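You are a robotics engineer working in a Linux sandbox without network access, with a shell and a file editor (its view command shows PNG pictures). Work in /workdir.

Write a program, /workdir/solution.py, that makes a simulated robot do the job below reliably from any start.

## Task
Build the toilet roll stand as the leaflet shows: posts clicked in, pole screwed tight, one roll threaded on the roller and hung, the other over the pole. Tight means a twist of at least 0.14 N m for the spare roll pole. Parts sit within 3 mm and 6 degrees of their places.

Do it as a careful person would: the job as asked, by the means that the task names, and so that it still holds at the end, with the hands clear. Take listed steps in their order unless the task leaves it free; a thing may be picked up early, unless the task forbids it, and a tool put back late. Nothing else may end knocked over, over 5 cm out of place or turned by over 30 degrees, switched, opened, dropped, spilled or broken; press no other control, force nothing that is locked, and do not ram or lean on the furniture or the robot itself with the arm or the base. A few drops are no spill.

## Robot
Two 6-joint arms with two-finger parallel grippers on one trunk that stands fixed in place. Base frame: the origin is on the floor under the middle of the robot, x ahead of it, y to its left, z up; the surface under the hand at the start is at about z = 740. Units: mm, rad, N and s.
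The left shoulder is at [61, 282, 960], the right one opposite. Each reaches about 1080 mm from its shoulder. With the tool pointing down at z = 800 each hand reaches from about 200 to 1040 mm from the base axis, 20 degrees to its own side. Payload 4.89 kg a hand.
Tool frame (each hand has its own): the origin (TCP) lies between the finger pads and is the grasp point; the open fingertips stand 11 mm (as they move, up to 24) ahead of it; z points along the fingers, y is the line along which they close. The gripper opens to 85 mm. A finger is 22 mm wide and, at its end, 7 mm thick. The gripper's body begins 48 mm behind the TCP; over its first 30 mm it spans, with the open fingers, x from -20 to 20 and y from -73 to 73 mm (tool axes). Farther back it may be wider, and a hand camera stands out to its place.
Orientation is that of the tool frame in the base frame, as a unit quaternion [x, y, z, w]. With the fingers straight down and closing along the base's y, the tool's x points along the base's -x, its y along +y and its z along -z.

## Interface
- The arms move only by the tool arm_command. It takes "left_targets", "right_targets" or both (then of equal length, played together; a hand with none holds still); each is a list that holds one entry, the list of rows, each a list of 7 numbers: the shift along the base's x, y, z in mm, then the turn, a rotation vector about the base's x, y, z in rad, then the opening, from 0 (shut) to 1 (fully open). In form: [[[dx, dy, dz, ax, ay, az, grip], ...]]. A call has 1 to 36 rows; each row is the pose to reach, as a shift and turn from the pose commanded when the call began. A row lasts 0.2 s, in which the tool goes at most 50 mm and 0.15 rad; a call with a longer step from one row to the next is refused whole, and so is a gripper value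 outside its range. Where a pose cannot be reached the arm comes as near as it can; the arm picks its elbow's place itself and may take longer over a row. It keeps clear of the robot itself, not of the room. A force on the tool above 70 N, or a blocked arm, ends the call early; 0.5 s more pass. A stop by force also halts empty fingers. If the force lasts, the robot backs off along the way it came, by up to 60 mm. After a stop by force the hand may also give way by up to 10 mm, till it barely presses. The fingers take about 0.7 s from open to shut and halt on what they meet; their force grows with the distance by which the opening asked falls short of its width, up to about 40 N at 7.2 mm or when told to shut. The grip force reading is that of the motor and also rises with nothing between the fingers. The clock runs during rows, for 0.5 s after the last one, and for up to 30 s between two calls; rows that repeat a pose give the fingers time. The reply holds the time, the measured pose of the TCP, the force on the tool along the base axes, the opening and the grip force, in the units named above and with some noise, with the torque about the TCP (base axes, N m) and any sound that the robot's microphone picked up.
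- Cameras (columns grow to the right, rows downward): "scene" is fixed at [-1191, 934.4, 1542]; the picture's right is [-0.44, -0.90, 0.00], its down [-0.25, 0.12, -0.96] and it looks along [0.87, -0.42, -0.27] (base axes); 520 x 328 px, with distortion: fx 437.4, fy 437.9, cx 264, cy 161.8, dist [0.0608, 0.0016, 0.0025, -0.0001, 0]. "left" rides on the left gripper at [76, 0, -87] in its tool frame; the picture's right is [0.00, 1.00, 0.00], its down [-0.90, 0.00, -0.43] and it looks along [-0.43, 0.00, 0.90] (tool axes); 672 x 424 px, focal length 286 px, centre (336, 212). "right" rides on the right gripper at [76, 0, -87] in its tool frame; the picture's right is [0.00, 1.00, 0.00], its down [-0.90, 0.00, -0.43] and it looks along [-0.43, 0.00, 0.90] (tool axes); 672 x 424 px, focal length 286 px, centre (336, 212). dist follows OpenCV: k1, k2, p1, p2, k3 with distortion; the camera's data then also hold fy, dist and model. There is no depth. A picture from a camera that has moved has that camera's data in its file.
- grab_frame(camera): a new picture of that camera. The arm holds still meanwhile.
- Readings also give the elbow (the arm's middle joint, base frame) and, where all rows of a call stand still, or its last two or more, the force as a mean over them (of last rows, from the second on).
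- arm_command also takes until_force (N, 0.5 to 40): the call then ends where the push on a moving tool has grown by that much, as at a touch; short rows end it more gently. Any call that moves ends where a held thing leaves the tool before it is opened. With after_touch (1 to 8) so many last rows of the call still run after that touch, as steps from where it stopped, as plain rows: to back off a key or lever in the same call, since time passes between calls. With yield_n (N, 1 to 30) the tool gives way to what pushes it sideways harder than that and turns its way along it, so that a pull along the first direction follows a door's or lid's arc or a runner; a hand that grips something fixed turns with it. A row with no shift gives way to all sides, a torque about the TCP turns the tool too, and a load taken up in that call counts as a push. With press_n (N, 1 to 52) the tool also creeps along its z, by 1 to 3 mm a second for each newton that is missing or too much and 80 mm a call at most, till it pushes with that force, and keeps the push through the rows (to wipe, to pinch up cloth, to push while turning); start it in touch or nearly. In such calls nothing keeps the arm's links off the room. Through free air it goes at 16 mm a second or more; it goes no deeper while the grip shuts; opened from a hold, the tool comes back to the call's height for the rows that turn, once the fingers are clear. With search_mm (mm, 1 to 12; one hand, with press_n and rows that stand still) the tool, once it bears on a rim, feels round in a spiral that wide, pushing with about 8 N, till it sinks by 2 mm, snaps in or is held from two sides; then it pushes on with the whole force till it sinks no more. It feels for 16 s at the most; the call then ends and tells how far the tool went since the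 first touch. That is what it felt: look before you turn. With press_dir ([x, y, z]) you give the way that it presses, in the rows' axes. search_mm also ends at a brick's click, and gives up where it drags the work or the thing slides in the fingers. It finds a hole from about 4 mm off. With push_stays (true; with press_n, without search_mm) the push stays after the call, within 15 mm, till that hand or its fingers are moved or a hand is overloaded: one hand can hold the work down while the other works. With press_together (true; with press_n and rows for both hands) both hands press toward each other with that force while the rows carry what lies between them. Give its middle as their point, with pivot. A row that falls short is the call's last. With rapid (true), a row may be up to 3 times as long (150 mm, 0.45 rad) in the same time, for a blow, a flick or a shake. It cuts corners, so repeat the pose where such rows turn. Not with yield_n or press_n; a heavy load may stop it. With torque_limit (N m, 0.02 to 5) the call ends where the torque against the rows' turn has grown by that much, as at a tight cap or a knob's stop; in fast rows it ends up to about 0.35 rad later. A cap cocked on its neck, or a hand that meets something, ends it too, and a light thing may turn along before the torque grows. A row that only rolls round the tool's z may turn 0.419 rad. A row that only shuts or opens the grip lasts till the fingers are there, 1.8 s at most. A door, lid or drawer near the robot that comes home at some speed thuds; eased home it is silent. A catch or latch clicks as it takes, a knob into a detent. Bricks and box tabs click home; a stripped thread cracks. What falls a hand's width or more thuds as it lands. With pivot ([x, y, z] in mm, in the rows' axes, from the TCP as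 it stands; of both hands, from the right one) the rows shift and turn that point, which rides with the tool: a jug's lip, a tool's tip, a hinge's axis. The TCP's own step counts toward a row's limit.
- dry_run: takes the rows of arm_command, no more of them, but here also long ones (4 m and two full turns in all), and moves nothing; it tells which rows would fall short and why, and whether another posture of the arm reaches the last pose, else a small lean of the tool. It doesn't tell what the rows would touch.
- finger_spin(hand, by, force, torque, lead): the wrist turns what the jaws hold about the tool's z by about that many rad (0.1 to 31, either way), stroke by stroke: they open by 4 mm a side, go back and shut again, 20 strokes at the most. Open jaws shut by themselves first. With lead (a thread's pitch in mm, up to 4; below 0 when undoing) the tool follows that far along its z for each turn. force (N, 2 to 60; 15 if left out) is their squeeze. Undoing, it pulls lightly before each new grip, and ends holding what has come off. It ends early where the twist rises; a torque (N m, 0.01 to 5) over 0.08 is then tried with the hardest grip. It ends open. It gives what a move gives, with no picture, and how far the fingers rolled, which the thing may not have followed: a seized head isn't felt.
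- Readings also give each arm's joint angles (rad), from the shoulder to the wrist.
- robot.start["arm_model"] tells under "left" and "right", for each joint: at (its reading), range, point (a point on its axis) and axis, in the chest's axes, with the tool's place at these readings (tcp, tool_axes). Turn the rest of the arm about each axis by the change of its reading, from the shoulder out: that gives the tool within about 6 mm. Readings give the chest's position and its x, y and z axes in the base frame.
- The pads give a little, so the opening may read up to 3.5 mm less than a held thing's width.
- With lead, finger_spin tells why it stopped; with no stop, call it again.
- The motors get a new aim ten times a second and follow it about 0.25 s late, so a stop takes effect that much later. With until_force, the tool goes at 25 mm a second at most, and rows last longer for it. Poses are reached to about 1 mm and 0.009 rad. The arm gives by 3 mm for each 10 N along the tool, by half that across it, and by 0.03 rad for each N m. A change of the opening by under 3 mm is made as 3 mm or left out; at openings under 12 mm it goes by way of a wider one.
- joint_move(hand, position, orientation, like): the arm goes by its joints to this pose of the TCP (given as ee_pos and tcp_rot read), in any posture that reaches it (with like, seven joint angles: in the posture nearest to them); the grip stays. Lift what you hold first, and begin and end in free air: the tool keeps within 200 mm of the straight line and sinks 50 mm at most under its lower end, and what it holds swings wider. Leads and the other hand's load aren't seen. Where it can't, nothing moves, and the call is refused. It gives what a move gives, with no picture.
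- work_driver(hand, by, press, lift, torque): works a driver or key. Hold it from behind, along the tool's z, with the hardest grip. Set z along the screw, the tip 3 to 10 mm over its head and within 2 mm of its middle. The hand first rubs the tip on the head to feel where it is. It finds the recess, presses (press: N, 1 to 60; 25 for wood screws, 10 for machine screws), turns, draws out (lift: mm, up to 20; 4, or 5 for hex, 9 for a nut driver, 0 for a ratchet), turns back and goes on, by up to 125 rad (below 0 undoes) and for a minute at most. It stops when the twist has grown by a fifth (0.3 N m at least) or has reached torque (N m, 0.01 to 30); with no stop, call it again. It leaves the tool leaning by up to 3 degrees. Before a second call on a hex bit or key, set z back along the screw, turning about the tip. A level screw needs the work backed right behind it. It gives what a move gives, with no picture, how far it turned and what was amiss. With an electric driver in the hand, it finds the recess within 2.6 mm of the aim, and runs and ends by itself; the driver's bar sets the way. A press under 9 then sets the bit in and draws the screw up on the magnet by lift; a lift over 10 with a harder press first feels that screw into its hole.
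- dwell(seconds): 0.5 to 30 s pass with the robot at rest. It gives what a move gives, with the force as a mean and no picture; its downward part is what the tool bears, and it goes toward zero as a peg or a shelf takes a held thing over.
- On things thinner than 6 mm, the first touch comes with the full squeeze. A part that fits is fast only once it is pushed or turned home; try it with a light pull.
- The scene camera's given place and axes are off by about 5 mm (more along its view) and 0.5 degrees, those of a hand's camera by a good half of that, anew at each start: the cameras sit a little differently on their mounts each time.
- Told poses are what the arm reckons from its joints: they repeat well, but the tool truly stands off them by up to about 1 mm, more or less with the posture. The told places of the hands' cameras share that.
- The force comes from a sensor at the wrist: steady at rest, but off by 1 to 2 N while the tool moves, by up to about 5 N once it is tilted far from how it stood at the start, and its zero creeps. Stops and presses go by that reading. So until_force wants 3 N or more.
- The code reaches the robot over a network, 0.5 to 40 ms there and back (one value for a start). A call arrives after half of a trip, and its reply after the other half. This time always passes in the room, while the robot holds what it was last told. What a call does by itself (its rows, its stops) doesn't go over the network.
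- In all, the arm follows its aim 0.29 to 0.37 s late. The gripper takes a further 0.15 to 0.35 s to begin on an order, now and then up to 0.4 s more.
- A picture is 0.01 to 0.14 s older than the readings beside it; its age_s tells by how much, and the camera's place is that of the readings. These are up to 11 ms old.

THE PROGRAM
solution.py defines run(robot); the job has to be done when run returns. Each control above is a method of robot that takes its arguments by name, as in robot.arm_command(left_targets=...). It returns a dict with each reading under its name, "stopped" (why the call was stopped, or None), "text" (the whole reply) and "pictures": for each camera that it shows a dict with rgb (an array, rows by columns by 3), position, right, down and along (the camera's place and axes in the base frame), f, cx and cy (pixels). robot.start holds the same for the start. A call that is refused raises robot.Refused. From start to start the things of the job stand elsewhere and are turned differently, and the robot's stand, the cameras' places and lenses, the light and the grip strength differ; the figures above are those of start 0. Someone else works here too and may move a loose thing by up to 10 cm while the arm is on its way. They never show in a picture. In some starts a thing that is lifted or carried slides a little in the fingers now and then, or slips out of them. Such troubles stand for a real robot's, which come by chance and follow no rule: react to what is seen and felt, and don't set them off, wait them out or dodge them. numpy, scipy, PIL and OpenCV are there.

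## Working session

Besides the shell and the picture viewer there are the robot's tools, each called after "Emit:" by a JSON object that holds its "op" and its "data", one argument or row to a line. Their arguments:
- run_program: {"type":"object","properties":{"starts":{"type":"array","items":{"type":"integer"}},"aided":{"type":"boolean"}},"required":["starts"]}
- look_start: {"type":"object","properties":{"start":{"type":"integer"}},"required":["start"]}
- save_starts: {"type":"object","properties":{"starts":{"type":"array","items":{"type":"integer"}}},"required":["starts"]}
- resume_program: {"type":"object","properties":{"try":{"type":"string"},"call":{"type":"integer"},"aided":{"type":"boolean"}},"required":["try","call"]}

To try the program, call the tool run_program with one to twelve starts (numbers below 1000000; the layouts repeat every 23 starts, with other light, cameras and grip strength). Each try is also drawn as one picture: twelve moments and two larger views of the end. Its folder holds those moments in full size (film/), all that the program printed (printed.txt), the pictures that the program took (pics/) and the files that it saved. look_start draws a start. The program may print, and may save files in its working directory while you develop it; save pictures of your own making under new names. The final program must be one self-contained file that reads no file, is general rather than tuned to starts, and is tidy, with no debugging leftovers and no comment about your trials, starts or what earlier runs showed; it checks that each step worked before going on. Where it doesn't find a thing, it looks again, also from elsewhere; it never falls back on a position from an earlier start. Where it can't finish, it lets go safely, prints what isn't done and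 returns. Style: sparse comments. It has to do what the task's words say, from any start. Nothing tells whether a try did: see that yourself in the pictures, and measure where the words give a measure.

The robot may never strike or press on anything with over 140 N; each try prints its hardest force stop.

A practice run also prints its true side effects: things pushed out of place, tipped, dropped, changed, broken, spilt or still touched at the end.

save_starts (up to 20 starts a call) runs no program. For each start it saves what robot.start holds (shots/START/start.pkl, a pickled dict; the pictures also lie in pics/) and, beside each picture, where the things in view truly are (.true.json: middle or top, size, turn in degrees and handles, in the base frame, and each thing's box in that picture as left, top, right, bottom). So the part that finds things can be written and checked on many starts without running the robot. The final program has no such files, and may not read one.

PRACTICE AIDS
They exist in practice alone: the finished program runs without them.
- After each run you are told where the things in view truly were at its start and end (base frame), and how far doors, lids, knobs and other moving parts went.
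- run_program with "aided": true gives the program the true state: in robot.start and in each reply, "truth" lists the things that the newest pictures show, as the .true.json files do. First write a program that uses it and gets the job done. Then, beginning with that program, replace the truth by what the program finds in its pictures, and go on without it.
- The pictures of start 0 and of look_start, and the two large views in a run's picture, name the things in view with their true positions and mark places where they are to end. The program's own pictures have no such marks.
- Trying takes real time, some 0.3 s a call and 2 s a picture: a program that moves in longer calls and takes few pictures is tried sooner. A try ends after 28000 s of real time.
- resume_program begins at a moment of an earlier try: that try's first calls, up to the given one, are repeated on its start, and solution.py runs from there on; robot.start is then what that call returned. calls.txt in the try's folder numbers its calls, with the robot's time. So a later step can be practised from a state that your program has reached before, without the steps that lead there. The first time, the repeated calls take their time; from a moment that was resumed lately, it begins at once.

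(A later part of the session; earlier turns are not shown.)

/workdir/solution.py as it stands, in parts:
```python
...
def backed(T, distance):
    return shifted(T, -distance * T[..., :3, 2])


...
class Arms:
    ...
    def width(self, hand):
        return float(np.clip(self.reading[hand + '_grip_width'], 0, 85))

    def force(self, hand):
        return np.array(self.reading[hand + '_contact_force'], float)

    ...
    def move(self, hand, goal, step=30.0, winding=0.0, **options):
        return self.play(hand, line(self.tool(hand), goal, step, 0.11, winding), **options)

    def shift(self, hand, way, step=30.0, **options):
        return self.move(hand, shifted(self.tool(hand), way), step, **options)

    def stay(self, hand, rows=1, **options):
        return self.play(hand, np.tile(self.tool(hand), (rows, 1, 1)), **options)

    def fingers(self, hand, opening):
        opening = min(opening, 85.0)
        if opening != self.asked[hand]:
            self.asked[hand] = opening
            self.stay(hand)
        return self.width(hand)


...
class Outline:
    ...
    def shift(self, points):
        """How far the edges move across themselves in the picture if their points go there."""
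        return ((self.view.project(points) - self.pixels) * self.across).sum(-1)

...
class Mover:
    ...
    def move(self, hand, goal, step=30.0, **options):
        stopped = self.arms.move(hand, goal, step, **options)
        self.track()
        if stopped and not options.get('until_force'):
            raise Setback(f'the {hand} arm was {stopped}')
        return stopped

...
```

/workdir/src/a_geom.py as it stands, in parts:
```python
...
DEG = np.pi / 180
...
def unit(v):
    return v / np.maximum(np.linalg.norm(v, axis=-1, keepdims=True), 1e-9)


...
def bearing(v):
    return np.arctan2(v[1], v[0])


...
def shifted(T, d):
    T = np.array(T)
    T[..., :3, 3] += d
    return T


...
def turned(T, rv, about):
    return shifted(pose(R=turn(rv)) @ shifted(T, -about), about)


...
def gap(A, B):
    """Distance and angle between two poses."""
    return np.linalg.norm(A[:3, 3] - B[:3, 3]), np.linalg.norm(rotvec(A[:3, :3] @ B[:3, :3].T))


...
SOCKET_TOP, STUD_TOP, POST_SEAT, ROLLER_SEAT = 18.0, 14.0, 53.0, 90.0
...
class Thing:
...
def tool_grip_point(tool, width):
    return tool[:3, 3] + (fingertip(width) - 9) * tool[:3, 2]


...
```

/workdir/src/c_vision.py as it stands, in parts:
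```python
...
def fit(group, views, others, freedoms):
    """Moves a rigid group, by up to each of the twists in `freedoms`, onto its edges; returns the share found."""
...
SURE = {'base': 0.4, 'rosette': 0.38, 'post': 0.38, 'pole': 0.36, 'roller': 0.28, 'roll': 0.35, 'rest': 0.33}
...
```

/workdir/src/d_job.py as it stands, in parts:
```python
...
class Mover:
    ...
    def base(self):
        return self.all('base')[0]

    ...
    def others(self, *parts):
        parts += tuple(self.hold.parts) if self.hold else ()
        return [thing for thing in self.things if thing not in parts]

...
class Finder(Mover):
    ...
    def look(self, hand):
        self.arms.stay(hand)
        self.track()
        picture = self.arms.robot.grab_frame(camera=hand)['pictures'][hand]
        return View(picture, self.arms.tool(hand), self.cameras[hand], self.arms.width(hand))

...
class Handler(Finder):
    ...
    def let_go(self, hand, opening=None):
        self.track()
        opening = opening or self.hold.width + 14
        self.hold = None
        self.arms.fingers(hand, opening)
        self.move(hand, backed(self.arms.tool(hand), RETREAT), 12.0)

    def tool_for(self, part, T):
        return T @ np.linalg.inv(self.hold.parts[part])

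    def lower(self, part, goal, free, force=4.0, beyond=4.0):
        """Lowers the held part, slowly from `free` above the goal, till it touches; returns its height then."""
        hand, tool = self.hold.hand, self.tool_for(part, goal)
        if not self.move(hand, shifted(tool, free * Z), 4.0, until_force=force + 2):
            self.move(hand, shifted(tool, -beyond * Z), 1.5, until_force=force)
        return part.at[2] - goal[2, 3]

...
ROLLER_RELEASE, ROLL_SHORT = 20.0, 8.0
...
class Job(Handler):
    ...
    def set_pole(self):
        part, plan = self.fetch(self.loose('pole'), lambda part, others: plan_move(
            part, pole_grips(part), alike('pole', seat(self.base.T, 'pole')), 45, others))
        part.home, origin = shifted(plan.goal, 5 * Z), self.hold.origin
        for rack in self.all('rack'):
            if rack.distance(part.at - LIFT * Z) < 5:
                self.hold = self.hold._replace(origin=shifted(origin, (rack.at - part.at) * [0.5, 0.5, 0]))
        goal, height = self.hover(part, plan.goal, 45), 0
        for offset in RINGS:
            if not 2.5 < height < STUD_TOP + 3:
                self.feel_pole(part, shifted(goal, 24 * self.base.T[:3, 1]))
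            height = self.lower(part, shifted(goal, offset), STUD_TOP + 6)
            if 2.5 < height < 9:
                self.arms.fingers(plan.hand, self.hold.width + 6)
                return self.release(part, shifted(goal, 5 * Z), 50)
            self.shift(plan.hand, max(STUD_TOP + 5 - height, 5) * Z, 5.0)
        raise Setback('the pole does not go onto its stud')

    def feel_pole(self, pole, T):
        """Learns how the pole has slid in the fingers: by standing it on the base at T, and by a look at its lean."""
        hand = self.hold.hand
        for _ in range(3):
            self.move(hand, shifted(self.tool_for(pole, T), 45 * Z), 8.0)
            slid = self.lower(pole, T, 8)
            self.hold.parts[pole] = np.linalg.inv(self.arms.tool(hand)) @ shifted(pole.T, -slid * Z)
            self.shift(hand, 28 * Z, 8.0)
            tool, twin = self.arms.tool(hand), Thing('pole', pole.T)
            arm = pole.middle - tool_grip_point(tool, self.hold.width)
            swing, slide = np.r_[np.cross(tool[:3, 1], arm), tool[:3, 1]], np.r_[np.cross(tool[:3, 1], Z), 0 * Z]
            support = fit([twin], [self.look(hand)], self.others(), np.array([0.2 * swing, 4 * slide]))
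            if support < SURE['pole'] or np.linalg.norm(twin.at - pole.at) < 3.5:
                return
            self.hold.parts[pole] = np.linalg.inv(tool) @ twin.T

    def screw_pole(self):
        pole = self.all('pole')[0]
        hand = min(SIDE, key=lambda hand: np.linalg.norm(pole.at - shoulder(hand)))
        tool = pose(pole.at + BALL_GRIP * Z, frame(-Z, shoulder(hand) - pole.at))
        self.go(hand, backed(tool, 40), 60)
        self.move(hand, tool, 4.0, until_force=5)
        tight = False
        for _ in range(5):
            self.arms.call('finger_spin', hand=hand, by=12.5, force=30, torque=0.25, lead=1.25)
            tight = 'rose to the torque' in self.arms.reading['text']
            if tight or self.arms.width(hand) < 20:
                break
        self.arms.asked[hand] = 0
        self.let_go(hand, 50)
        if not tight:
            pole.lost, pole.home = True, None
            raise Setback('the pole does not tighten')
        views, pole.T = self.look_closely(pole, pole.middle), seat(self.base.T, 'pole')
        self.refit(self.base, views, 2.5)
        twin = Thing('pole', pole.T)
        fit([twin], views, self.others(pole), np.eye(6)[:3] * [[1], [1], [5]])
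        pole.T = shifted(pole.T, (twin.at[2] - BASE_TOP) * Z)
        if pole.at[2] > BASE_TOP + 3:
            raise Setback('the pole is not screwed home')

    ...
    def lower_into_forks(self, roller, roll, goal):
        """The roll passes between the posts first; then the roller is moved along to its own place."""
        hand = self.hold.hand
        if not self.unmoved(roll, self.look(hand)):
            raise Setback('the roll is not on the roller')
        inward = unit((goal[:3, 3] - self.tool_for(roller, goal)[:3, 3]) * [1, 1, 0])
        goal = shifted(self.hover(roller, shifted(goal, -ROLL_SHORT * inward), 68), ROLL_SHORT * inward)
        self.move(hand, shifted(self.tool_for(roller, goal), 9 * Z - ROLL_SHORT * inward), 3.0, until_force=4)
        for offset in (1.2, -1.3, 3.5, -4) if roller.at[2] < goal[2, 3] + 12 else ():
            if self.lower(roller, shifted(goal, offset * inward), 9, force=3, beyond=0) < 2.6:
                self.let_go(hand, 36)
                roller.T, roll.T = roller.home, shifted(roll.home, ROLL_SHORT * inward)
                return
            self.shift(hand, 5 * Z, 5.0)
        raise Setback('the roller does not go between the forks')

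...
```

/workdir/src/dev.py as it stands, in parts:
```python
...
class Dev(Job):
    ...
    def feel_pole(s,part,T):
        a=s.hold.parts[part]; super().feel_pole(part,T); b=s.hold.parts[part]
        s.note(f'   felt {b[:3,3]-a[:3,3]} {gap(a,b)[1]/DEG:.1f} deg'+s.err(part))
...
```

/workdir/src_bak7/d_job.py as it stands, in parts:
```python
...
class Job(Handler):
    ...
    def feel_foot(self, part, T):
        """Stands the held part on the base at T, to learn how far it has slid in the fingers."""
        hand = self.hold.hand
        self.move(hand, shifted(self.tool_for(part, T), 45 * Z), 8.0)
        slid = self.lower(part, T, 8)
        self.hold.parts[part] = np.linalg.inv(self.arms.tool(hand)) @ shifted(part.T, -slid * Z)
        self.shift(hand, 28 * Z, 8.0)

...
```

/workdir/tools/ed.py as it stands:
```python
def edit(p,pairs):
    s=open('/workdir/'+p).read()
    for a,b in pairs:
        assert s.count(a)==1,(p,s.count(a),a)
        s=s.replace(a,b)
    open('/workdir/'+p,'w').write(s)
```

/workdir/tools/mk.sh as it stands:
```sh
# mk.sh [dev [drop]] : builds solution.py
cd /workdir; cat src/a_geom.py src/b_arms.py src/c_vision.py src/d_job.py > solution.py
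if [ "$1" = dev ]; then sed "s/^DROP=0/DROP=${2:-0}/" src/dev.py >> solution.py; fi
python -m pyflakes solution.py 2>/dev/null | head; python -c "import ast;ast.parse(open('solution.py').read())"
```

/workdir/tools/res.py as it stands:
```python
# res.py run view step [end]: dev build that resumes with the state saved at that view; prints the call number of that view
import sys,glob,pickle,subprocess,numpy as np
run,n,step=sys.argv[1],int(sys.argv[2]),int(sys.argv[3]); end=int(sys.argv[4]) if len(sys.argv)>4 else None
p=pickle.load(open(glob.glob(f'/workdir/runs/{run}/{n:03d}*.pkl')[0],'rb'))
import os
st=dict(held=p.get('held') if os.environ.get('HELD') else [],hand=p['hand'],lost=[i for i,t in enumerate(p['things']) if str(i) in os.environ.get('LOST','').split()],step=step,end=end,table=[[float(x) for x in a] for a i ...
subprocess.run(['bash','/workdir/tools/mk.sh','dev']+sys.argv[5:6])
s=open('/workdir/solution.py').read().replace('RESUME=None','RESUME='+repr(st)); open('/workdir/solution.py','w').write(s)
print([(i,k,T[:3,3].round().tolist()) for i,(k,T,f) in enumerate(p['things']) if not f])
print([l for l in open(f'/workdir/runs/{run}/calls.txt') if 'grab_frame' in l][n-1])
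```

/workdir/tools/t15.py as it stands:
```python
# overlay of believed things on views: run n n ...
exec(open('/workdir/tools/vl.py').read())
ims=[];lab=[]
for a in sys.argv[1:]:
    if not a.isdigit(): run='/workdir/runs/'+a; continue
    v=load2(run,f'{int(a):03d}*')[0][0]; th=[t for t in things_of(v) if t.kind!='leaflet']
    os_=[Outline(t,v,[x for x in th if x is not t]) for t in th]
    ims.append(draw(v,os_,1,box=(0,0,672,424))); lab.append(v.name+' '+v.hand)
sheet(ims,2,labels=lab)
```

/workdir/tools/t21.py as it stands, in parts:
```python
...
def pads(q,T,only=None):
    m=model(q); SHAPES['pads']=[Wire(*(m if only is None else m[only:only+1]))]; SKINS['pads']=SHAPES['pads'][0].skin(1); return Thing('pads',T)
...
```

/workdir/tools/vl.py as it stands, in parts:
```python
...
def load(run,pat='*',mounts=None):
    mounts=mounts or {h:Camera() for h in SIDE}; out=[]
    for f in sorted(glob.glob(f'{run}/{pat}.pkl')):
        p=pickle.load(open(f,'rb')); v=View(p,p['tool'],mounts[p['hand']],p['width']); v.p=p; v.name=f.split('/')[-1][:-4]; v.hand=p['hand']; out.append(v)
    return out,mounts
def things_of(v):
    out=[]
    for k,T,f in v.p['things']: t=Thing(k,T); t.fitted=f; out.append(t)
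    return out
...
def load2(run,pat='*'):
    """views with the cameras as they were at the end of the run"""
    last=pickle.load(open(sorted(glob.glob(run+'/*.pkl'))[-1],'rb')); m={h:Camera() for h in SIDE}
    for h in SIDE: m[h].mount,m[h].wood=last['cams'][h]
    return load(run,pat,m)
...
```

View /workdir/v/a.png

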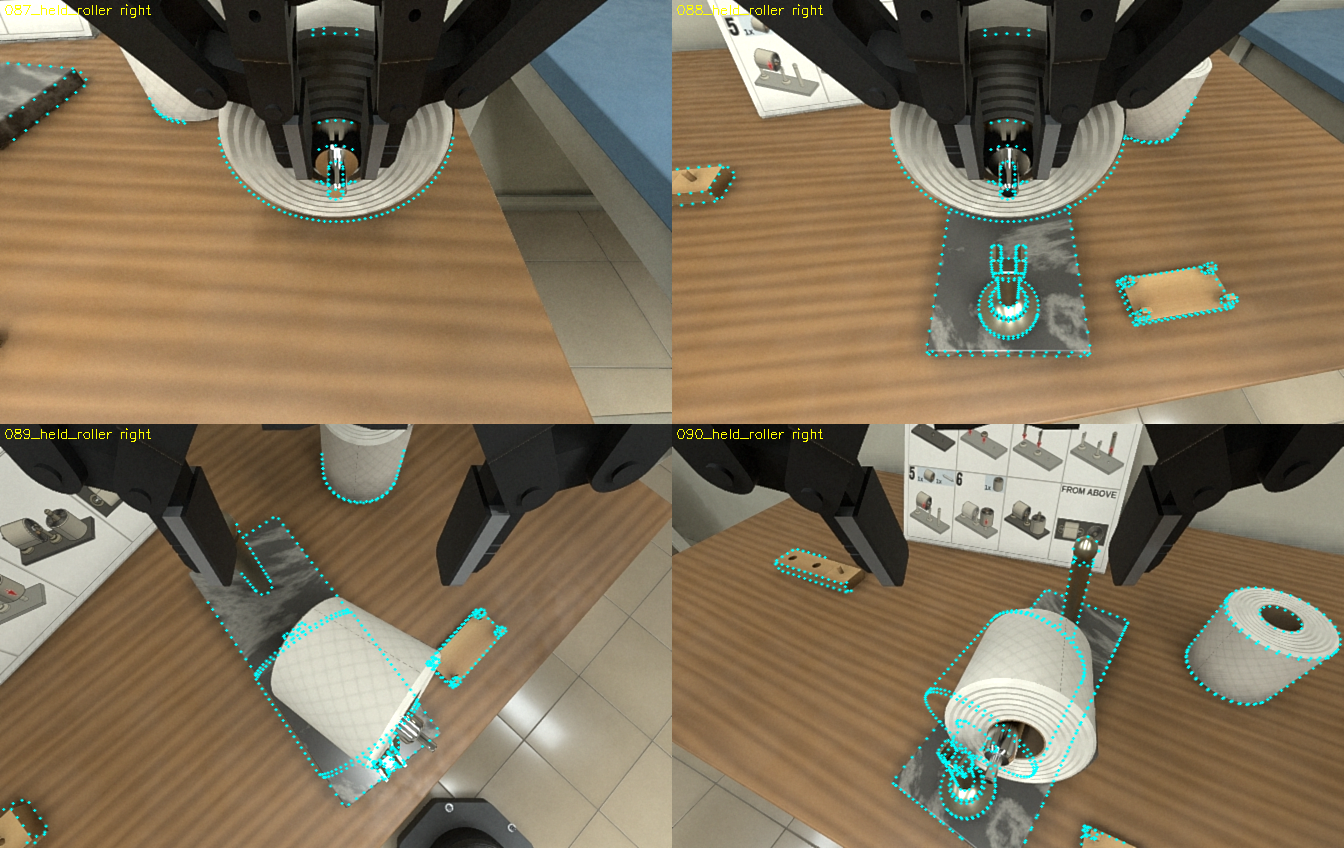

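```bash
cd /workdir; cat > tools/t32.py <<'E'
exec(open('/workdir/tools/vl.py').read())
for run in sorted(glob.glob('/workdir/runs/0[23][1238]_start*')):
    log=open(run+'/log.txt').read().split('\n') if glob.glob(run+'/log.txt') else []
    for f in sorted(glob.glob(run+'/*held_roller.pkl')):
        p=pickle.load(open(f,'rb'))
        if len(p.get('held',[]))<2: continue
        n=int(f.split('/')[-1][:3])
        i=next((k for k,l in enumerate(log) if f'refit #{n} base' in l),None)
        if not i: continue
        low=[l.split()[-1] for l in log[i:i+5] if 'lowered roller' in l]
        th=[Thing(k,T) for k,T,_ in p['things']]; rl,ro=th[p['held'][0]],th[p['held'][1]]
        tool=p['tool']; inward=unit((rl.at-tool[:3,3])*[1,1,0]); R=np.c_[inward,np.cross(Z,inward),Z]
        o=''
        for t in p['truth']:
            if t['name']=='stand roller': o+=f" roller {(t['centre']-rl.at)@R} {t['yaw']-np.degrees(bearing(inward)):.0f}"
            if t['name']=='fresh toilet roll' and t['centre'][2]>850: o+=f" roll {(t['centre']-ro.at)@R} tilt {t['tilt']}"
        print(run[-12:],n,p['width'],o,low)
E
OMP_NUM_THREADS=1 python tools/t32.py 2>&1 | cut -c1-170
```

```text
/021_start61 97 22.2  roller [-0.13  0.24 -0.53] -0 roll [-0.26 -0.74 -0.69] tilt 90 ['0.6']
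/021_start62 57 22.8  roller [ 0.08 -0.59 -0.27] -179 roll [ 0.79 -0.02 -0.44] tilt 90 ['0.4']
/021_start63 59 22.8  roller [-1.25 -0.54 -0.37] -180 roll [-1.24 -0.36 -0.51] tilt 90 ['0.4']
/021_start64 57 22.4  roller [-0.17  0.16 -3.73] -0 roll [-0.27 -1.15 -4.37] tilt 87 ['0.9']
/021_start66 54 22.8  roller [-0.35  0.08  0.22] -180 roll [0.75 0.07 0.51] tilt 90 ['-0.1']
/021_start67 80 22.4  roller [-0.45 -0.39 -2.37] 0 roll [-0.74  0.38 -2.35] tilt 94 ['-0.2']
/023_start68 67 22.3  roller [ 1.25 -0.16  0.86] -180 roll [-0.3  -0.85  0.18] tilt 90 ['0.4']
/023_start69 54 22.8  roller [-0.4   0.33 -0.77] 1 roll [ 0.94  0.05 -0.32] tilt 90 ['0.2']
/023_start71 54 22.8  roller [ 0.66 -0.11 -0.1 ] -180 roll [0.46 0.12 0.1 ] tilt 90 ['0.5']
/023_start72 54 22.8  roller [-0.12 -0.35  0.23] -1 roll [ 0.29  0.15 -0.04] tilt 90 ['-0.3']
/023_start73 57 22.9  roller [-1.11 -0.43 -0.42] -179 roll [ 0.17 -1.28 -0.34] tilt 90 ['0.4']
/023_start74 54 22.8  roller [0.17 1.06 0.71] 180 roll [0.25 1.75 0.43] tilt 90 ['0.8']
/023_start75 60 22.8  roller [0.12 0.76 0.56] 0 roll [ 1.13  0.18 -0.16] tilt 89 ['-0.0']
/031_start88 59 22.9  roller [0.77 0.4  0.81] -0 roll [0.52 0.45 0.84] tilt 90 ['8.5', '-0.0']
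/031_start89 59 22.7  roller [ 0.49 -0.49  0.  ] -180 roll [ 0.52 -1.55 -0.52] tilt 90 ['0.4']
/031_start90 75 22.4  roller [-1.43 -0.6  -0.38] 1 roll [-0.48 -1.55 -1.1 ] tilt 90 ['0.5']
/031_start91 75 22.7  roller [ 0.85 -0.14 -0.35] -180 roll [0.19 0.4  0.24] tilt 90 ['0.4']
/031_start92 61 22.8  roller [-0.21  0.13 -0.27] -180 roll [-0.08  0.67 -0.66] tilt 90 ['6.7', '-0.2']
/031_start93 54 22.9  roller [ 0.78  0.24 -0.04] -179 roll [0.38 1.17 0.45] tilt 90 ['-0.0']
/031_start94 266 22.7  roller [0.46 0.16 0.89] -180 roll [ 0.17  0.65 -0.58] tilt 89 ['1.0']
/031_start95 54 22.3  roller [ 0.19  0.02 -0.68] -0 roll [ 1.28 -0.06  0.21] tilt 90 ['2.3']
032_start103 91 22.3  roller [-0.47 -0.44 -0.08] -180 roll [ 0.07  0.03 -0.73] tilt 90 ['0.3']
/032_start96 110 22.4  roller [ 0.91  0.37 -0.57] -180 roll [ 0.01 -0.07 -1.66] tilt 90 ['0.5']
/032_start97 84 22.4  roller [ 0.38 -0.19 -0.49] 180 roll [ 0.05  0.16 -0.77] tilt 90 ['0.2']
/032_start98 62 22.8  roller [-0.84 -0.81 -0.27] -181 roll [ 1.5  -0.41 -0.5 ] tilt 89 ['0.1']
038_start104 88 22.8  roller [ 0.2   0.59 -0.81] 181 roll [ 0.24  0.5  -0.88] tilt 90 ['1.0']
038_start105 84 22.8  roller [ 0.85 -0.5  -0.25] -180 roll [-0.33  0.19 -0.09] tilt 90 ['0.2']
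038_start107 76 22.9  roller [ 0.68 -0.1  -0.2 ] 1 roll [1.16 1.4  0.58] tilt 90 ['1.3']
038_start108 107 22.4  roller [ 0.68 -0.39  0.26] -180 roll [-0.87 -0.13  0.05] tilt 90 ['1.1']
038_start109 66 22.8  roller [ 0.34 -0.    0.5 ] -180 roll [ 0.32 -0.41  0.48] tilt 90 ['0.3']
038_start110 87 22.5  roller [ 1.32  0.04 -1.24] -180 roll [ 1.69 -1.47 -0.96] tilt 90 ['0.3']
```

```bash
cd /workdir; bash tools/mk.sh; cat >> solution.py <<'E'

def run(robot):
    np.set_printoptions(precision=1,suppress=True)
    a=Arms(robot); h='right'; a.asked[h]=0
    def show(tag):
        r=robot.grab_frame(camera=h)
        print(tag,a.tool(h)[:3,3],a.width(h),a.force(h),[(t['name'][-6:],t['centre'],t['yaw'],t['tilt']) for t in r['truth'] if t['name'] in('stand roller','fresh toilet roll') and t['centre'][2]>800])
    show('held')
    a.fingers(h,36); show('open')
    a.stay(h,5); show('wait')
    for i in range(4):
        a.move(h,backed(a.tool(h),12.5),12.5); show('back')
E
```

```text
(no output)
```

Emit:
{"op": "resume_program", "data": {
  "try": "038_start104",
  "call": 451,
  "aided": true
}}

```text
start 104: the program ran to its end; ended at 859 s after 13 calls; force stops 0; side effects: none; picture: runs/040_start104/film.png
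truly, at the start (base frame, mm): stand base middle [834.0, -138.0, 759.0], turned -8.0 degrees; post rosette middle [640.0, 239.0, 748.0], turned -50.0 degrees; post rosette middle [850.0, 143.0, 748.0], turned 180.0 degrees; stand roller middle [615.0, -328.0, 751.0], turned 123.0 degrees; fresh toilet roll middle [760.0, -330.0, 791.0], turned -114.0 degrees; fresh toilet roll middle [938.0, -374.0, 791.0], turned -147.0 degrees; cradle post middle [748.0, 298.0, 751.0], turned 173.0 degrees; cradle post middle [709.0, 38.0, 751.0], turned -48.0 degrees; spare roll pole middle [880.0, 260.0, 837.0], turned -90.0 degrees
truly, at the end (base frame, mm): stand base middle [796.0, -133.0, 759.0], turned -9.0 degrees; post rosette middle [659.0, -112.0, 768.0], turned -54.0 degrees; post rosette middle [793.0, -132.0, 768.0], turned 90.0 degrees; stand roller middle [726.0, -123.0, 850.0], turned 171.0 degrees; fresh toilet roll middle [735.0, -124.0, 841.0], turned -99.0 degrees; fresh toilet roll middle [938.0, -374.0, 791.0], turned -147.0 degrees; cradle post middle [659.0, -112.0, 813.0], turned -9.0 degrees; cradle post middle [794.0, -133.0, 813.0], turned 172.0 degrees; spare roll pole middle [894.0, -148.0, 837.0], turned -133.0 degrees
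held [ 671.5 -114.1  889.5] 22.8 [-0.3  0.7 -0.4] [('roller', [729.0, -122.0, 871.0], 172.0, 18), ('t roll', [736.0, -123.0, 862.0], -98.0, 90)]
open [ 671.9 -114.2  889.6] 34.1 [-1.   0.3  0.8] [('roller', [725.0, -122.0, 853.0], 171.0, 9), ('t roll', [733.0, -123.0, 852.0], -82.0, 77)]
wait [ 671.9 -114.3  889.6] 34.1 [-1.1  0.4  0.8] [('roller', [725.0, -122.0, 853.0], 171.0, 9), ('t roll', [733.0, -123.0, 852.0], -82.0, 77)]
back [ 669.6 -114.3  901.5] 34.1 [ 1.7 -0.1 -1.7] [('roller', [725.0, -123.0, 861.0], 172.0, 11), ('t roll', [730.0, -123.0, 862.0], -78.0, 74)]
back [ 666.8 -114.   913.8] 36.4 [0.9 0.3 0.2] [('roller', [726.0, -123.0, 850.0], 171.0, 28), ('t roll', [735.0, -124.0, 841.0], -99.0, 90)]
back [ 664.5 -113.8  926.4] 36.4 [0.2 0.  1.1] [('roller', [726.0, -123.0, 850.0], 171.0, 28), ('t roll', [735.0, -124.0, 841.0], -99.0, 90)]
back [ 661.4 -113.6  938.7] 36.4 [0.7 0.3 0.9] [('roller', [726.0, -123.0, 850.0], 171.0, 28), ('t roll', [735.0, -124.0, 841.0], -99.0, 90)]
```

```bash
cd /workdir; bash tools/mk.sh; cat >> solution.py <<'E'

def run(robot):
    np.set_printoptions(precision=1,suppress=True)
    a=Arms(robot); h='right'; a.asked[h]=0
    def show(tag):
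        r=robot.grab_frame(camera=h)
        print(tag,a.tool(h)[:3,3],a.width(h),a.force(h),[(t['name'][-6:],t['centre'],t['yaw'],t['tilt']) for t in r['truth'] if t['name'] in('stand roller','fresh toilet roll') and t['centre'][2]>800])
    a.fingers(h,36); show('open')
    a.fingers(h,27); show('narrow')
    inward=unit(a.tool(h)[:3,2]*[1,1,0])
    a.shift(h,-8*inward+3*Z,4.0); show('out')
    a.move(h,backed(a.tool(h),50),12); show('back')
E
```

```text
(no output)
```

Emit:
{"op": "resume_program", "data": {
  "try": "038_start104",
  "call": 451,
  "aided": true
}}

```text
start 104: the program ran to its end; ended at 857 s after 8 calls; force stops 0; side effects: none; picture: runs/041_start104/film.png
truly, at the start (base frame, mm): stand base middle [834.0, -138.0, 759.0], turned -8.0 degrees; post rosette middle [640.0, 239.0, 748.0], turned -50.0 degrees; post rosette middle [850.0, 143.0, 748.0], turned 180.0 degrees; stand roller middle [615.0, -328.0, 751.0], turned 123.0 degrees; fresh toilet roll middle [760.0, -330.0, 791.0], turned -114.0 degrees; fresh toilet roll middle [938.0, -374.0, 791.0], turned -147.0 degrees; cradle post middle [748.0, 298.0, 751.0], turned 173.0 degrees; cradle post middle [709.0, 38.0, 751.0], turned -48.0 degrees; spare roll pole middle [880.0, 260.0, 837.0], turned -90.0 degrees
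truly, at the end (base frame, mm): stand base middle [796.0, -133.0, 759.0], turned -9.0 degrees; post rosette middle [659.0, -112.0, 768.0], turned -54.0 degrees; post rosette middle [793.0, -132.0, 768.0], turned 90.0 degrees; stand roller middle [724.0, -122.0, 850.0], turned 172.0 degrees; fresh toilet roll middle [735.0, -123.0, 841.0], turned -98.0 degrees; fresh toilet roll middle [938.0, -374.0, 791.0], turned -147.0 degrees; cradle post middle [659.0, -112.0, 813.0], turned -9.0 degrees; cradle post middle [794.0, -133.0, 813.0], turned 172.0 degrees; spare roll pole middle [894.0, -148.0, 837.0], turned -133.0 degrees
open [ 671.9 -114.2  889.6] 34.1 [-1.   0.3  0.9] [('roller', [725.0, -122.0, 853.0], 171.0, 9), ('t roll', [733.0, -123.0, 852.0], -82.0, 77)]
narrow [ 671.9 -114.2  889.9] 27.2 [-1.4 -0.1  0.8] [('roller', [724.0, -122.0, 850.0], 172.0, 7), ('t roll', [737.0, -123.0, 842.0], -97.0, 89)]
out [ 664.4 -113.4  892.6] 27.2 [0.9 0.  0.3] [('roller', [724.0, -122.0, 850.0], 172.0, 7), ('t roll', [735.0, -123.0, 841.0], -98.0, 90)]
back [ 653.4 -112.1  941.4] 27.2 [ 0.5 -0.3  0.5] [('roller', [724.0, -122.0, 850.0], 172.0, 7), ('t roll', [735.0, -123.0, 841.0], -98.0, 90)]
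```

```bash
cd /workdir; python - <<'E'
import sys; sys.path.insert(0,'tools')
from ed import edit
edit('src/d_job.py',[
("""                self.let_go(hand, 36)
                roller.T, roll.T = roller.home, shifted(roll.home, ROLL_SHORT * inward)
                return
""","""                self.hold, roller.T, roll.T = None, roller.home, shifted(roll.home, ROLL_SHORT * inward)
                # Fingertips that catch in the core as they open come free when they narrow again.
                for opening in (36, 27):
                    self.arms.fingers(hand, opening)
                self.shift(hand, 3 * Z - 8 * inward, 4.0)
                return self.let_go(hand, 27)
""")])
E
cat > tools/t33.py <<'E'
exec(open('/workdir/tools/vl.py').read())
for n in (2,3,4):
    v=load2('/workdir/runs/039_start106',f'{n:03d}*')[0][0]; p=v.p; th=things_of(v); pole=th[p['held'][0]]; oth=[t for t in th if t is not pole]
    tr=[t for t in p['truth'] if t['name']=='spare roll pole'][0]; tool=v.tool
    for a,b in ((0.2,4),(0.25,4),(0.2,6),(0.25,8)):
        twin=Thing('pole',pole.T)
        arm = pole.middle - tool_grip_point(tool, 24)
        swing, slide = np.r_[np.cross(tool[:3, 1], arm), tool[:3, 1]], np.r_[np.cross(tool[:3, 1], Z), 0 * Z]
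        s=fit([twin],[v],oth,np.array([a*swing,b*slide]))
        print(n,a,b,f'{s:.2f}',twin.at-pole.at,gap(twin.T,pole.T)[1]/DEG,twin.middle-tr['centre'],tr['tilt'])
E
OMP_NUM_THREADS=1 python tools/t33.py; python tools/t15.py 039_start106 2 3
```

```text
2 0.2 4 0.30 [-8.52  8.59  0.22] 5.598332811863334 [-0.9   1.81 -1.32] 9
2 0.25 4 0.30 [-8.58  8.65  0.23] 5.675544236977003 [-0.88  1.8  -1.33] 9
2 0.2 6 0.29 [-8.41  8.48  0.2 ] 5.370465136139807 [-1.    1.92 -1.32] 9
2 0.25 8 0.45 [ 1.95 -1.96  0.03] 0.8275868163028598 [ 3.5  -2.62 -1.12] 9
3 0.2 4 0.41 [-11.65  11.71   0.56] 7.365721132134848 [-1.5   1.72 -0.59] 11
3 0.25 4 0.40 [-11.7   11.76   0.57] 7.478656540002347 [-1.44  1.65 -0.59] 11
3 0.2 6 0.41 [-11.6   11.66   0.5 ] 7.004320249444052 [-1.79  2.   -0.58] 11
3 0.25 8 0.41 [-11.6   11.66   0.48] 6.891474569106294 [-1.9   2.11 -0.58] 11
4 0.2 4 0.44 [-0.38  0.39 -0.  ] 0.3463588964359435 [-1.68  2.15 -0.04] 3
4 0.25 4 0.44 [-0.38  0.39 -0.  ] 0.3447484979219061 [-1.69  2.15 -0.04] 3
4 0.2 6 0.44 [-0.39  0.4  -0.  ] 0.40662030010127803 [-1.64  2.1  -0.04] 3
4 0.25 8 0.44 [-0.4  0.4 -0. ] 0.4573288859931436 [-1.59  2.06 -0.04] 3
```

View /workdir/v/a.png

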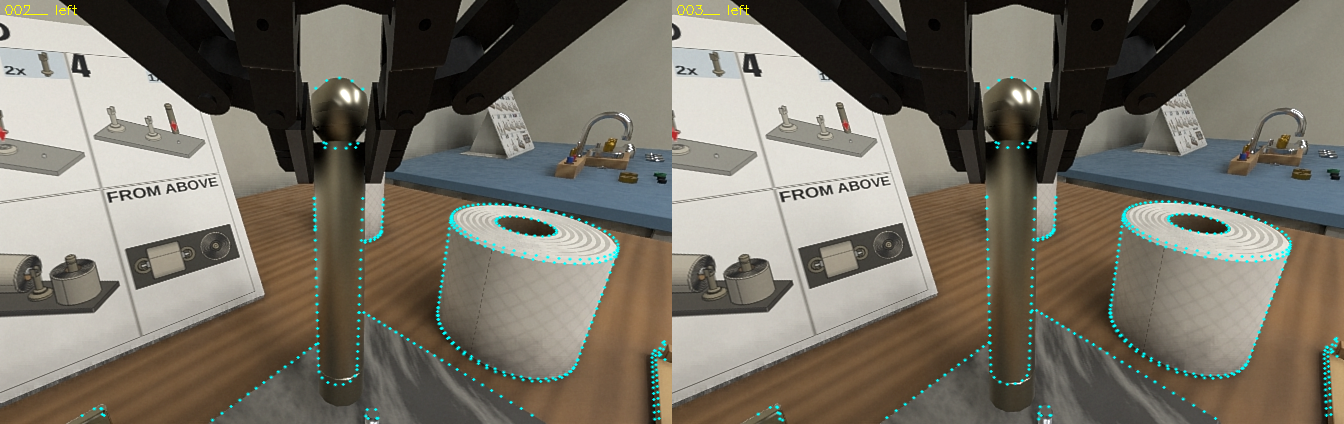

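```bash
cd /workdir; cat > tools/t33.py <<'E'
exec(open('/workdir/tools/vl.py').read())
def lean(v,pole,oth):
    tool=v.tool; pivot=tool_grip_point(tool,24); y=tool[:3,1]
    twins=[Thing('pole',turned(pole.T,a*y,pivot)) for a in (0,-0.08,0.08,-0.16,0.16,-0.24,0.24)]
    swing=np.r_[np.cross(y,pole.middle-pivot),y]; slide=np.r_[np.cross(y,Z),0*Z]
    s=[fit([t],[v],oth,np.array([0.05*swing,2.5*slide])) for t in twins]
    i=np.argmax(s); return np.array(s),twins[i]
for n in (2,3,4):
    v=load2('/workdir/runs/039_start106',f'{n:03d}*')[0][0]; p=v.p; th=things_of(v); pole=th[p['held'][0]]; oth=[t for t in th if t is not pole]
    tr=[t for t in p['truth'] if t['name']=='spare roll pole'][0]
    s,twin=lean(v,pole,oth)
    print(n,s,twin.at-pole.at,gap(twin.T,pole.T)[1]/DEG,twin.middle-tr['centre'],tr['tilt'])
for run in sorted(glob.glob('/workdir/runs/0[3][128]_start*')):
    for f in sorted(glob.glob(run+'/*held_pole.pkl')):
        p=pickle.load(open(f,'rb'))
        if not p.get('held'): continue
        n=int(f.split('/')[-1][:3])
        v=load2(run,f'{n:03d}*')[0][0]; th=things_of(v); pole=th[p['held'][0]]; oth=[t for t in th if t is not pole]
        s,twin=lean(v,pole,oth); print(run[-6:],s,f'{np.linalg.norm(twin.at-pole.at):.1f}')
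E
OMP_NUM_THREADS=1 python tools/t33.py
```

```text
2 [0.44 0.4  0.3  0.23 0.29 0.16 0.2 ] [ 1.76 -1.78  0.04] 0.9515909878358796 [ 3.2  -2.32 -1.11] 9
3 [0.3  0.24 0.38 0.15 0.4  0.14 0.37] [-12.33  12.38   1.31] 8.338567302134443 [-1.27  1.47 -0.03] 11
4 [0.44 0.34 0.4  0.27 0.43 0.18 0.29] [-0.34  0.34 -0.  ] 0.2346212389076757 [-1.75  2.22 -0.03] 3
tart88 [0.45 0.29 0.39 0.22 0.31 0.16 0.27] 1.5
tart89 [0.47 0.39 0.48 0.23 0.37 0.18 0.32] 6.9
tart90 [0.53 0.35 0.49 0.15 0.23 0.13 0.13] 0.8
tart91 [0.58 0.44 0.5  0.24 0.28 0.26 0.23] 0.5
tart92 [0.54 0.41 0.39 0.2  0.22 0.17 0.17] 1.1
tart93 [0.47 0.36 0.41 0.14 0.34 0.12 0.31] 0.5
tart94 [0.38 0.39 0.4  0.21 0.43 0.13 0.33] 14.4
tart95 [0.42 0.41 0.34 0.32 0.24 0.18 0.21] 0.8
art100 [0.29 0.27 0.25 0.33 0.35 0.27 0.28] 14.8
art103 [0.45 0.42 0.41 0.21 0.44 0.17 0.29] 1.4
tart96 [0.39 0.3  0.42 0.14 0.38 0.12 0.21] 9.5
tart96 [0.44 0.45 0.42 0.2  0.39 0.2  0.33] 2.2
tart97 [0.57 0.4  0.52 0.19 0.34 0.23 0.27] 0.5
tart98 [0.35 0.32 0.34 0.21 0.3  0.21 0.25] 0.7
tart99 [0.51 0.48 0.51 0.21 0.44 0.11 0.34] 6.3
art104 [0.49 0.36 0.45 0.26 0.36 0.18 0.25] 1.6
art105 [0.54 0.34 0.45 0.18 0.25 0.11 0.19] 0.7
art106 [0.25 0.25 0.2  0.22 0.21 0.14 0.24] 0.3
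art107 [0.58 0.39 0.56 0.24 0.34 0.15 0.26] 1.6
art109 [0.42 0.37 0.33 0.18 0.32 0.19 0.24] 0.8
art110 [0.31 0.25 0.25 0.14 0.26 0.15 0.23] 0.2
art111 [0.38 0.42 0.32 0.36 0.24 0.26 0.22] 5.0
```

```bash
cd /workdir; python - <<'E'
import sys; sys.path.insert(0,'tools')
from ed import edit
s=open('src/d_job.py').read()
a=s.index("    def feel_pole(self, pole, T):"); b=s.index("    def screw_pole(self):")
s=s[:a]+'''    def feel_foot(self, pole, goal):
        """Stands the held pole beside the stud, and returns how far it has slid in the fingers."""
        hand, beside = self.hold.hand, shifted(goal, 24 * self.base.T[:3, 1])
        self.move(hand, shifted(self.tool_for(pole, beside), 45 * Z), 8.0)
        slid = self.lower(pole, beside, 8)
        self.hold.parts[pole] = np.linalg.inv(self.arms.tool(hand)) @ shifted(pole.T, -slid * Z)
        self.shift(hand, 28 * Z, 8.0)
        return slid

    def find_lean(self, pole, goal):
        """Looks whether the held pole has swung between the pads."""
        hand = self.hold.hand
        for _ in range(3):
            tool, twin = self.arms.tool(hand), Thing('pole', pole.T)
            across, arm = tool[:3, 1], pole.middle - tool_grip_point(tool, self.hold.width)
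            swing, slide = np.r_[np.cross(across, arm), across], np.r_[np.cross(across, Z), 0 * Z]
            support = fit([twin], [self.look(hand)], self.others(), np.array([0.2 * swing, 4 * slide]))
            if support < SURE['pole'] - 0.08 or np.linalg.norm(twin.at - pole.at) < 3.5:
                return
            self.hold.parts[pole] = np.linalg.inv(tool) @ twin.T
            self.feel_foot(pole, goal)

'''+s[b:]
open('src/d_job.py','w').write(s)
edit('src/d_job.py',[
("""            if not 2.5 < height < STUD_TOP + 3:
                self.feel_pole(part, shifted(goal, 24 * self.base.T[:3, 1]))
""","""            if not 2.5 < height < STUD_TOP + 3 and (abs(self.feel_foot(part, goal)) > 4 or offset.any()):
                self.find_lean(part, goal)
""")])
edit('src/dev.py',[("def feel_pole(","def find_lean("),("super().feel_pole","super().find_lean")])
E
sed -n '/def set_pole/,/def screw_pole/p' src/d_job.py; HELD=1 python tools/res.py 038_start106 51 6 7
```

```text
    def set_pole(self):
        part, plan = self.fetch(self.loose('pole'), lambda part, others: plan_move(
            part, pole_grips(part), alike('pole', seat(self.base.T, 'pole')), 45, others))
        part.home, origin = shifted(plan.goal, 5 * Z), self.hold.origin
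        for rack in self.all('rack'):
            if rack.distance(part.at - LIFT * Z) < 5:
                self.hold = self.hold._replace(origin=shifted(origin, (rack.at - part.at) * [0.5, 0.5, 0]))
        goal, height = self.hover(part, plan.goal, 45), 0
        for offset in RINGS:
            if not 2.5 < height < STUD_TOP + 3 and (abs(self.feel_foot(part, goal)) > 4 or offset.any()):
                self.find_lean(part, goal)
            height = self.lower(part, shifted(goal, offset), STUD_TOP + 6)
            if 2.5 < height < 9:
                self.arms.fingers(plan.hand, self.hold.width + 6)
                return self.release(part, shifted(goal, 5 * Z), 50)
            self.shift(plan.hand, max(STUD_TOP + 5 - height, 5) * Z, 5.0)
        raise Setback('the pole does not go onto its stud')

    def feel_foot(self, pole, goal):
        """Stands the held pole beside the stud, and returns how far it has slid in the fingers."""
        hand, beside = self.hold.hand, shifted(goal, 24 * self.base.T[:3, 1])
        self.move(hand, shifted(self.tool_for(pole, beside), 45 * Z), 8.0)
        slid = self.lower(pole, beside, 8)
        self.hold.parts[pole] = np.linalg.inv(self.arms.tool(hand)) @ shifted(pole.T, -slid * Z)
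        self.shift(hand, 28 * Z, 8.0)
        return slid

    def find_lean(self, pole, goal):
        """Looks whether the held pole has swung between the pads."""
        hand = self.hold.hand
        for _ in range(3):
            tool, twin = self.arms.tool(hand), Thing('pole', pole.T)
            across, arm = tool[:3, 1], pole.middle - tool_grip_point(tool, self.hold.width)
            swing, slide = np.r_[np.cross(across, arm), across], np.r_[np.cross(across, Z), 0 * Z]
            support = fit([twin], [self.look(hand)], self.others(), np.array([0.2 * swing, 4 * slide]))
            if support < SURE['pole'] - 0.08 or np.linalg.norm(twin.at - pole.at) < 3.5:
                return
            self.hold.parts[pole] = np.linalg.inv(tool) @ twin.T
            self.feel_foot(pole, goal)

    def screw_pole(self):
[(0, 'roll', [1128.0, -450.0, 791.0]), (1, 'roll', [874.0, -379.0, 791.0]), (2, 'leaflet', [1089.0, -43.0, 745.0]), (3, 'base', [897.0, -113.0, 760.0]), (4, 'pole', [897.0, -212.0, 805.0]), (5, 'rack', [982.0, 220.0, 740.0]), (10, 'roller', [771.0, -217.0, 752.0]), (11, 'rest', [755.0, -381.0, 740.0])]
273 529.9 s grab_frame
```

Emit:
{"op": "resume_program", "data": {
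  "try": "038_start106",
  "call": 273,
  "aided": true
}}

```text
start 106: the program ran to its end; ended at 726 s after 53 calls; force stops 0; side effects: none; picture: runs/042_start106/film.png
truly, at the start (base frame, mm): stand base middle [897.0, -114.0, 759.0], turned -90.0 degrees; post rosette middle [892.0, 404.0, 748.0], turned -89.0 degrees; post rosette middle [861.0, 273.0, 748.0], turned -119.0 degrees; stand roller middle [771.0, -217.0, 751.0], turned -107.0 degrees; fresh toilet roll middle [874.0, -378.0, 791.0], turned -79.0 degrees; fresh toilet roll middle [1128.0, -450.0, 791.0], turned 152.0 degrees; cradle post middle [761.0, 317.0, 751.0], turned -45.0 degrees; cradle post middle [819.0, 125.0, 751.0], turned 150.0 degrees; spare roll pole middle [980.0, 160.0, 837.0], turned -90.0 degrees
truly, at the end (base frame, mm): stand base middle [897.0, -115.0, 759.0], turned -90.0 degrees; post rosette middle [897.0, -113.0, 768.0], turned -149.0 degrees; post rosette middle [898.0, 22.0, 768.0], turned 166.0 degrees; stand roller middle [771.0, -217.0, 751.0], turned -107.0 degrees; fresh toilet roll middle [874.0, -378.0, 791.0], turned -79.0 degrees; fresh toilet roll middle [1128.0, -450.0, 791.0], turned 152.0 degrees; cradle post middle [897.0, -113.0, 813.0], turned 90.0 degrees; cradle post middle [897.0, 23.0, 813.0], turned -91.0 degrees; spare roll pole middle [897.0, -215.0, 837.0], turned -116.0 degrees
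The stand is built.
 ros 1.0 ros 0.0 post 0.0/-1 post 0.0/-0 pole 0.0 rlr ? hung ? spare ?
```

```bash
cd /workdir; ls runs/042_start106 | grep -v pkl; ls runs/042_start106/film | head -20; cat runs/042_start106/printed.txt; awk 'length>120' src/[a-d]_*.py; bash tools/mk.sh dev
```

```text
calls.txt
film
film.png
log.txt
pics
printed.txt
solution.py
00_530s.png
01_530s.png
02_560s.png
03_560s.png
04_592s.png
05_592s.png
06_647s.png
07_647s.png
08_712s.png
09_712s.png
10_726s.png
11_726s.png
The stand is built.
 ros 1.0 ros 0.0 post 0.0/-1 post 0.0/-0 pole 0.0 rlr ? hung ? spare ?
```

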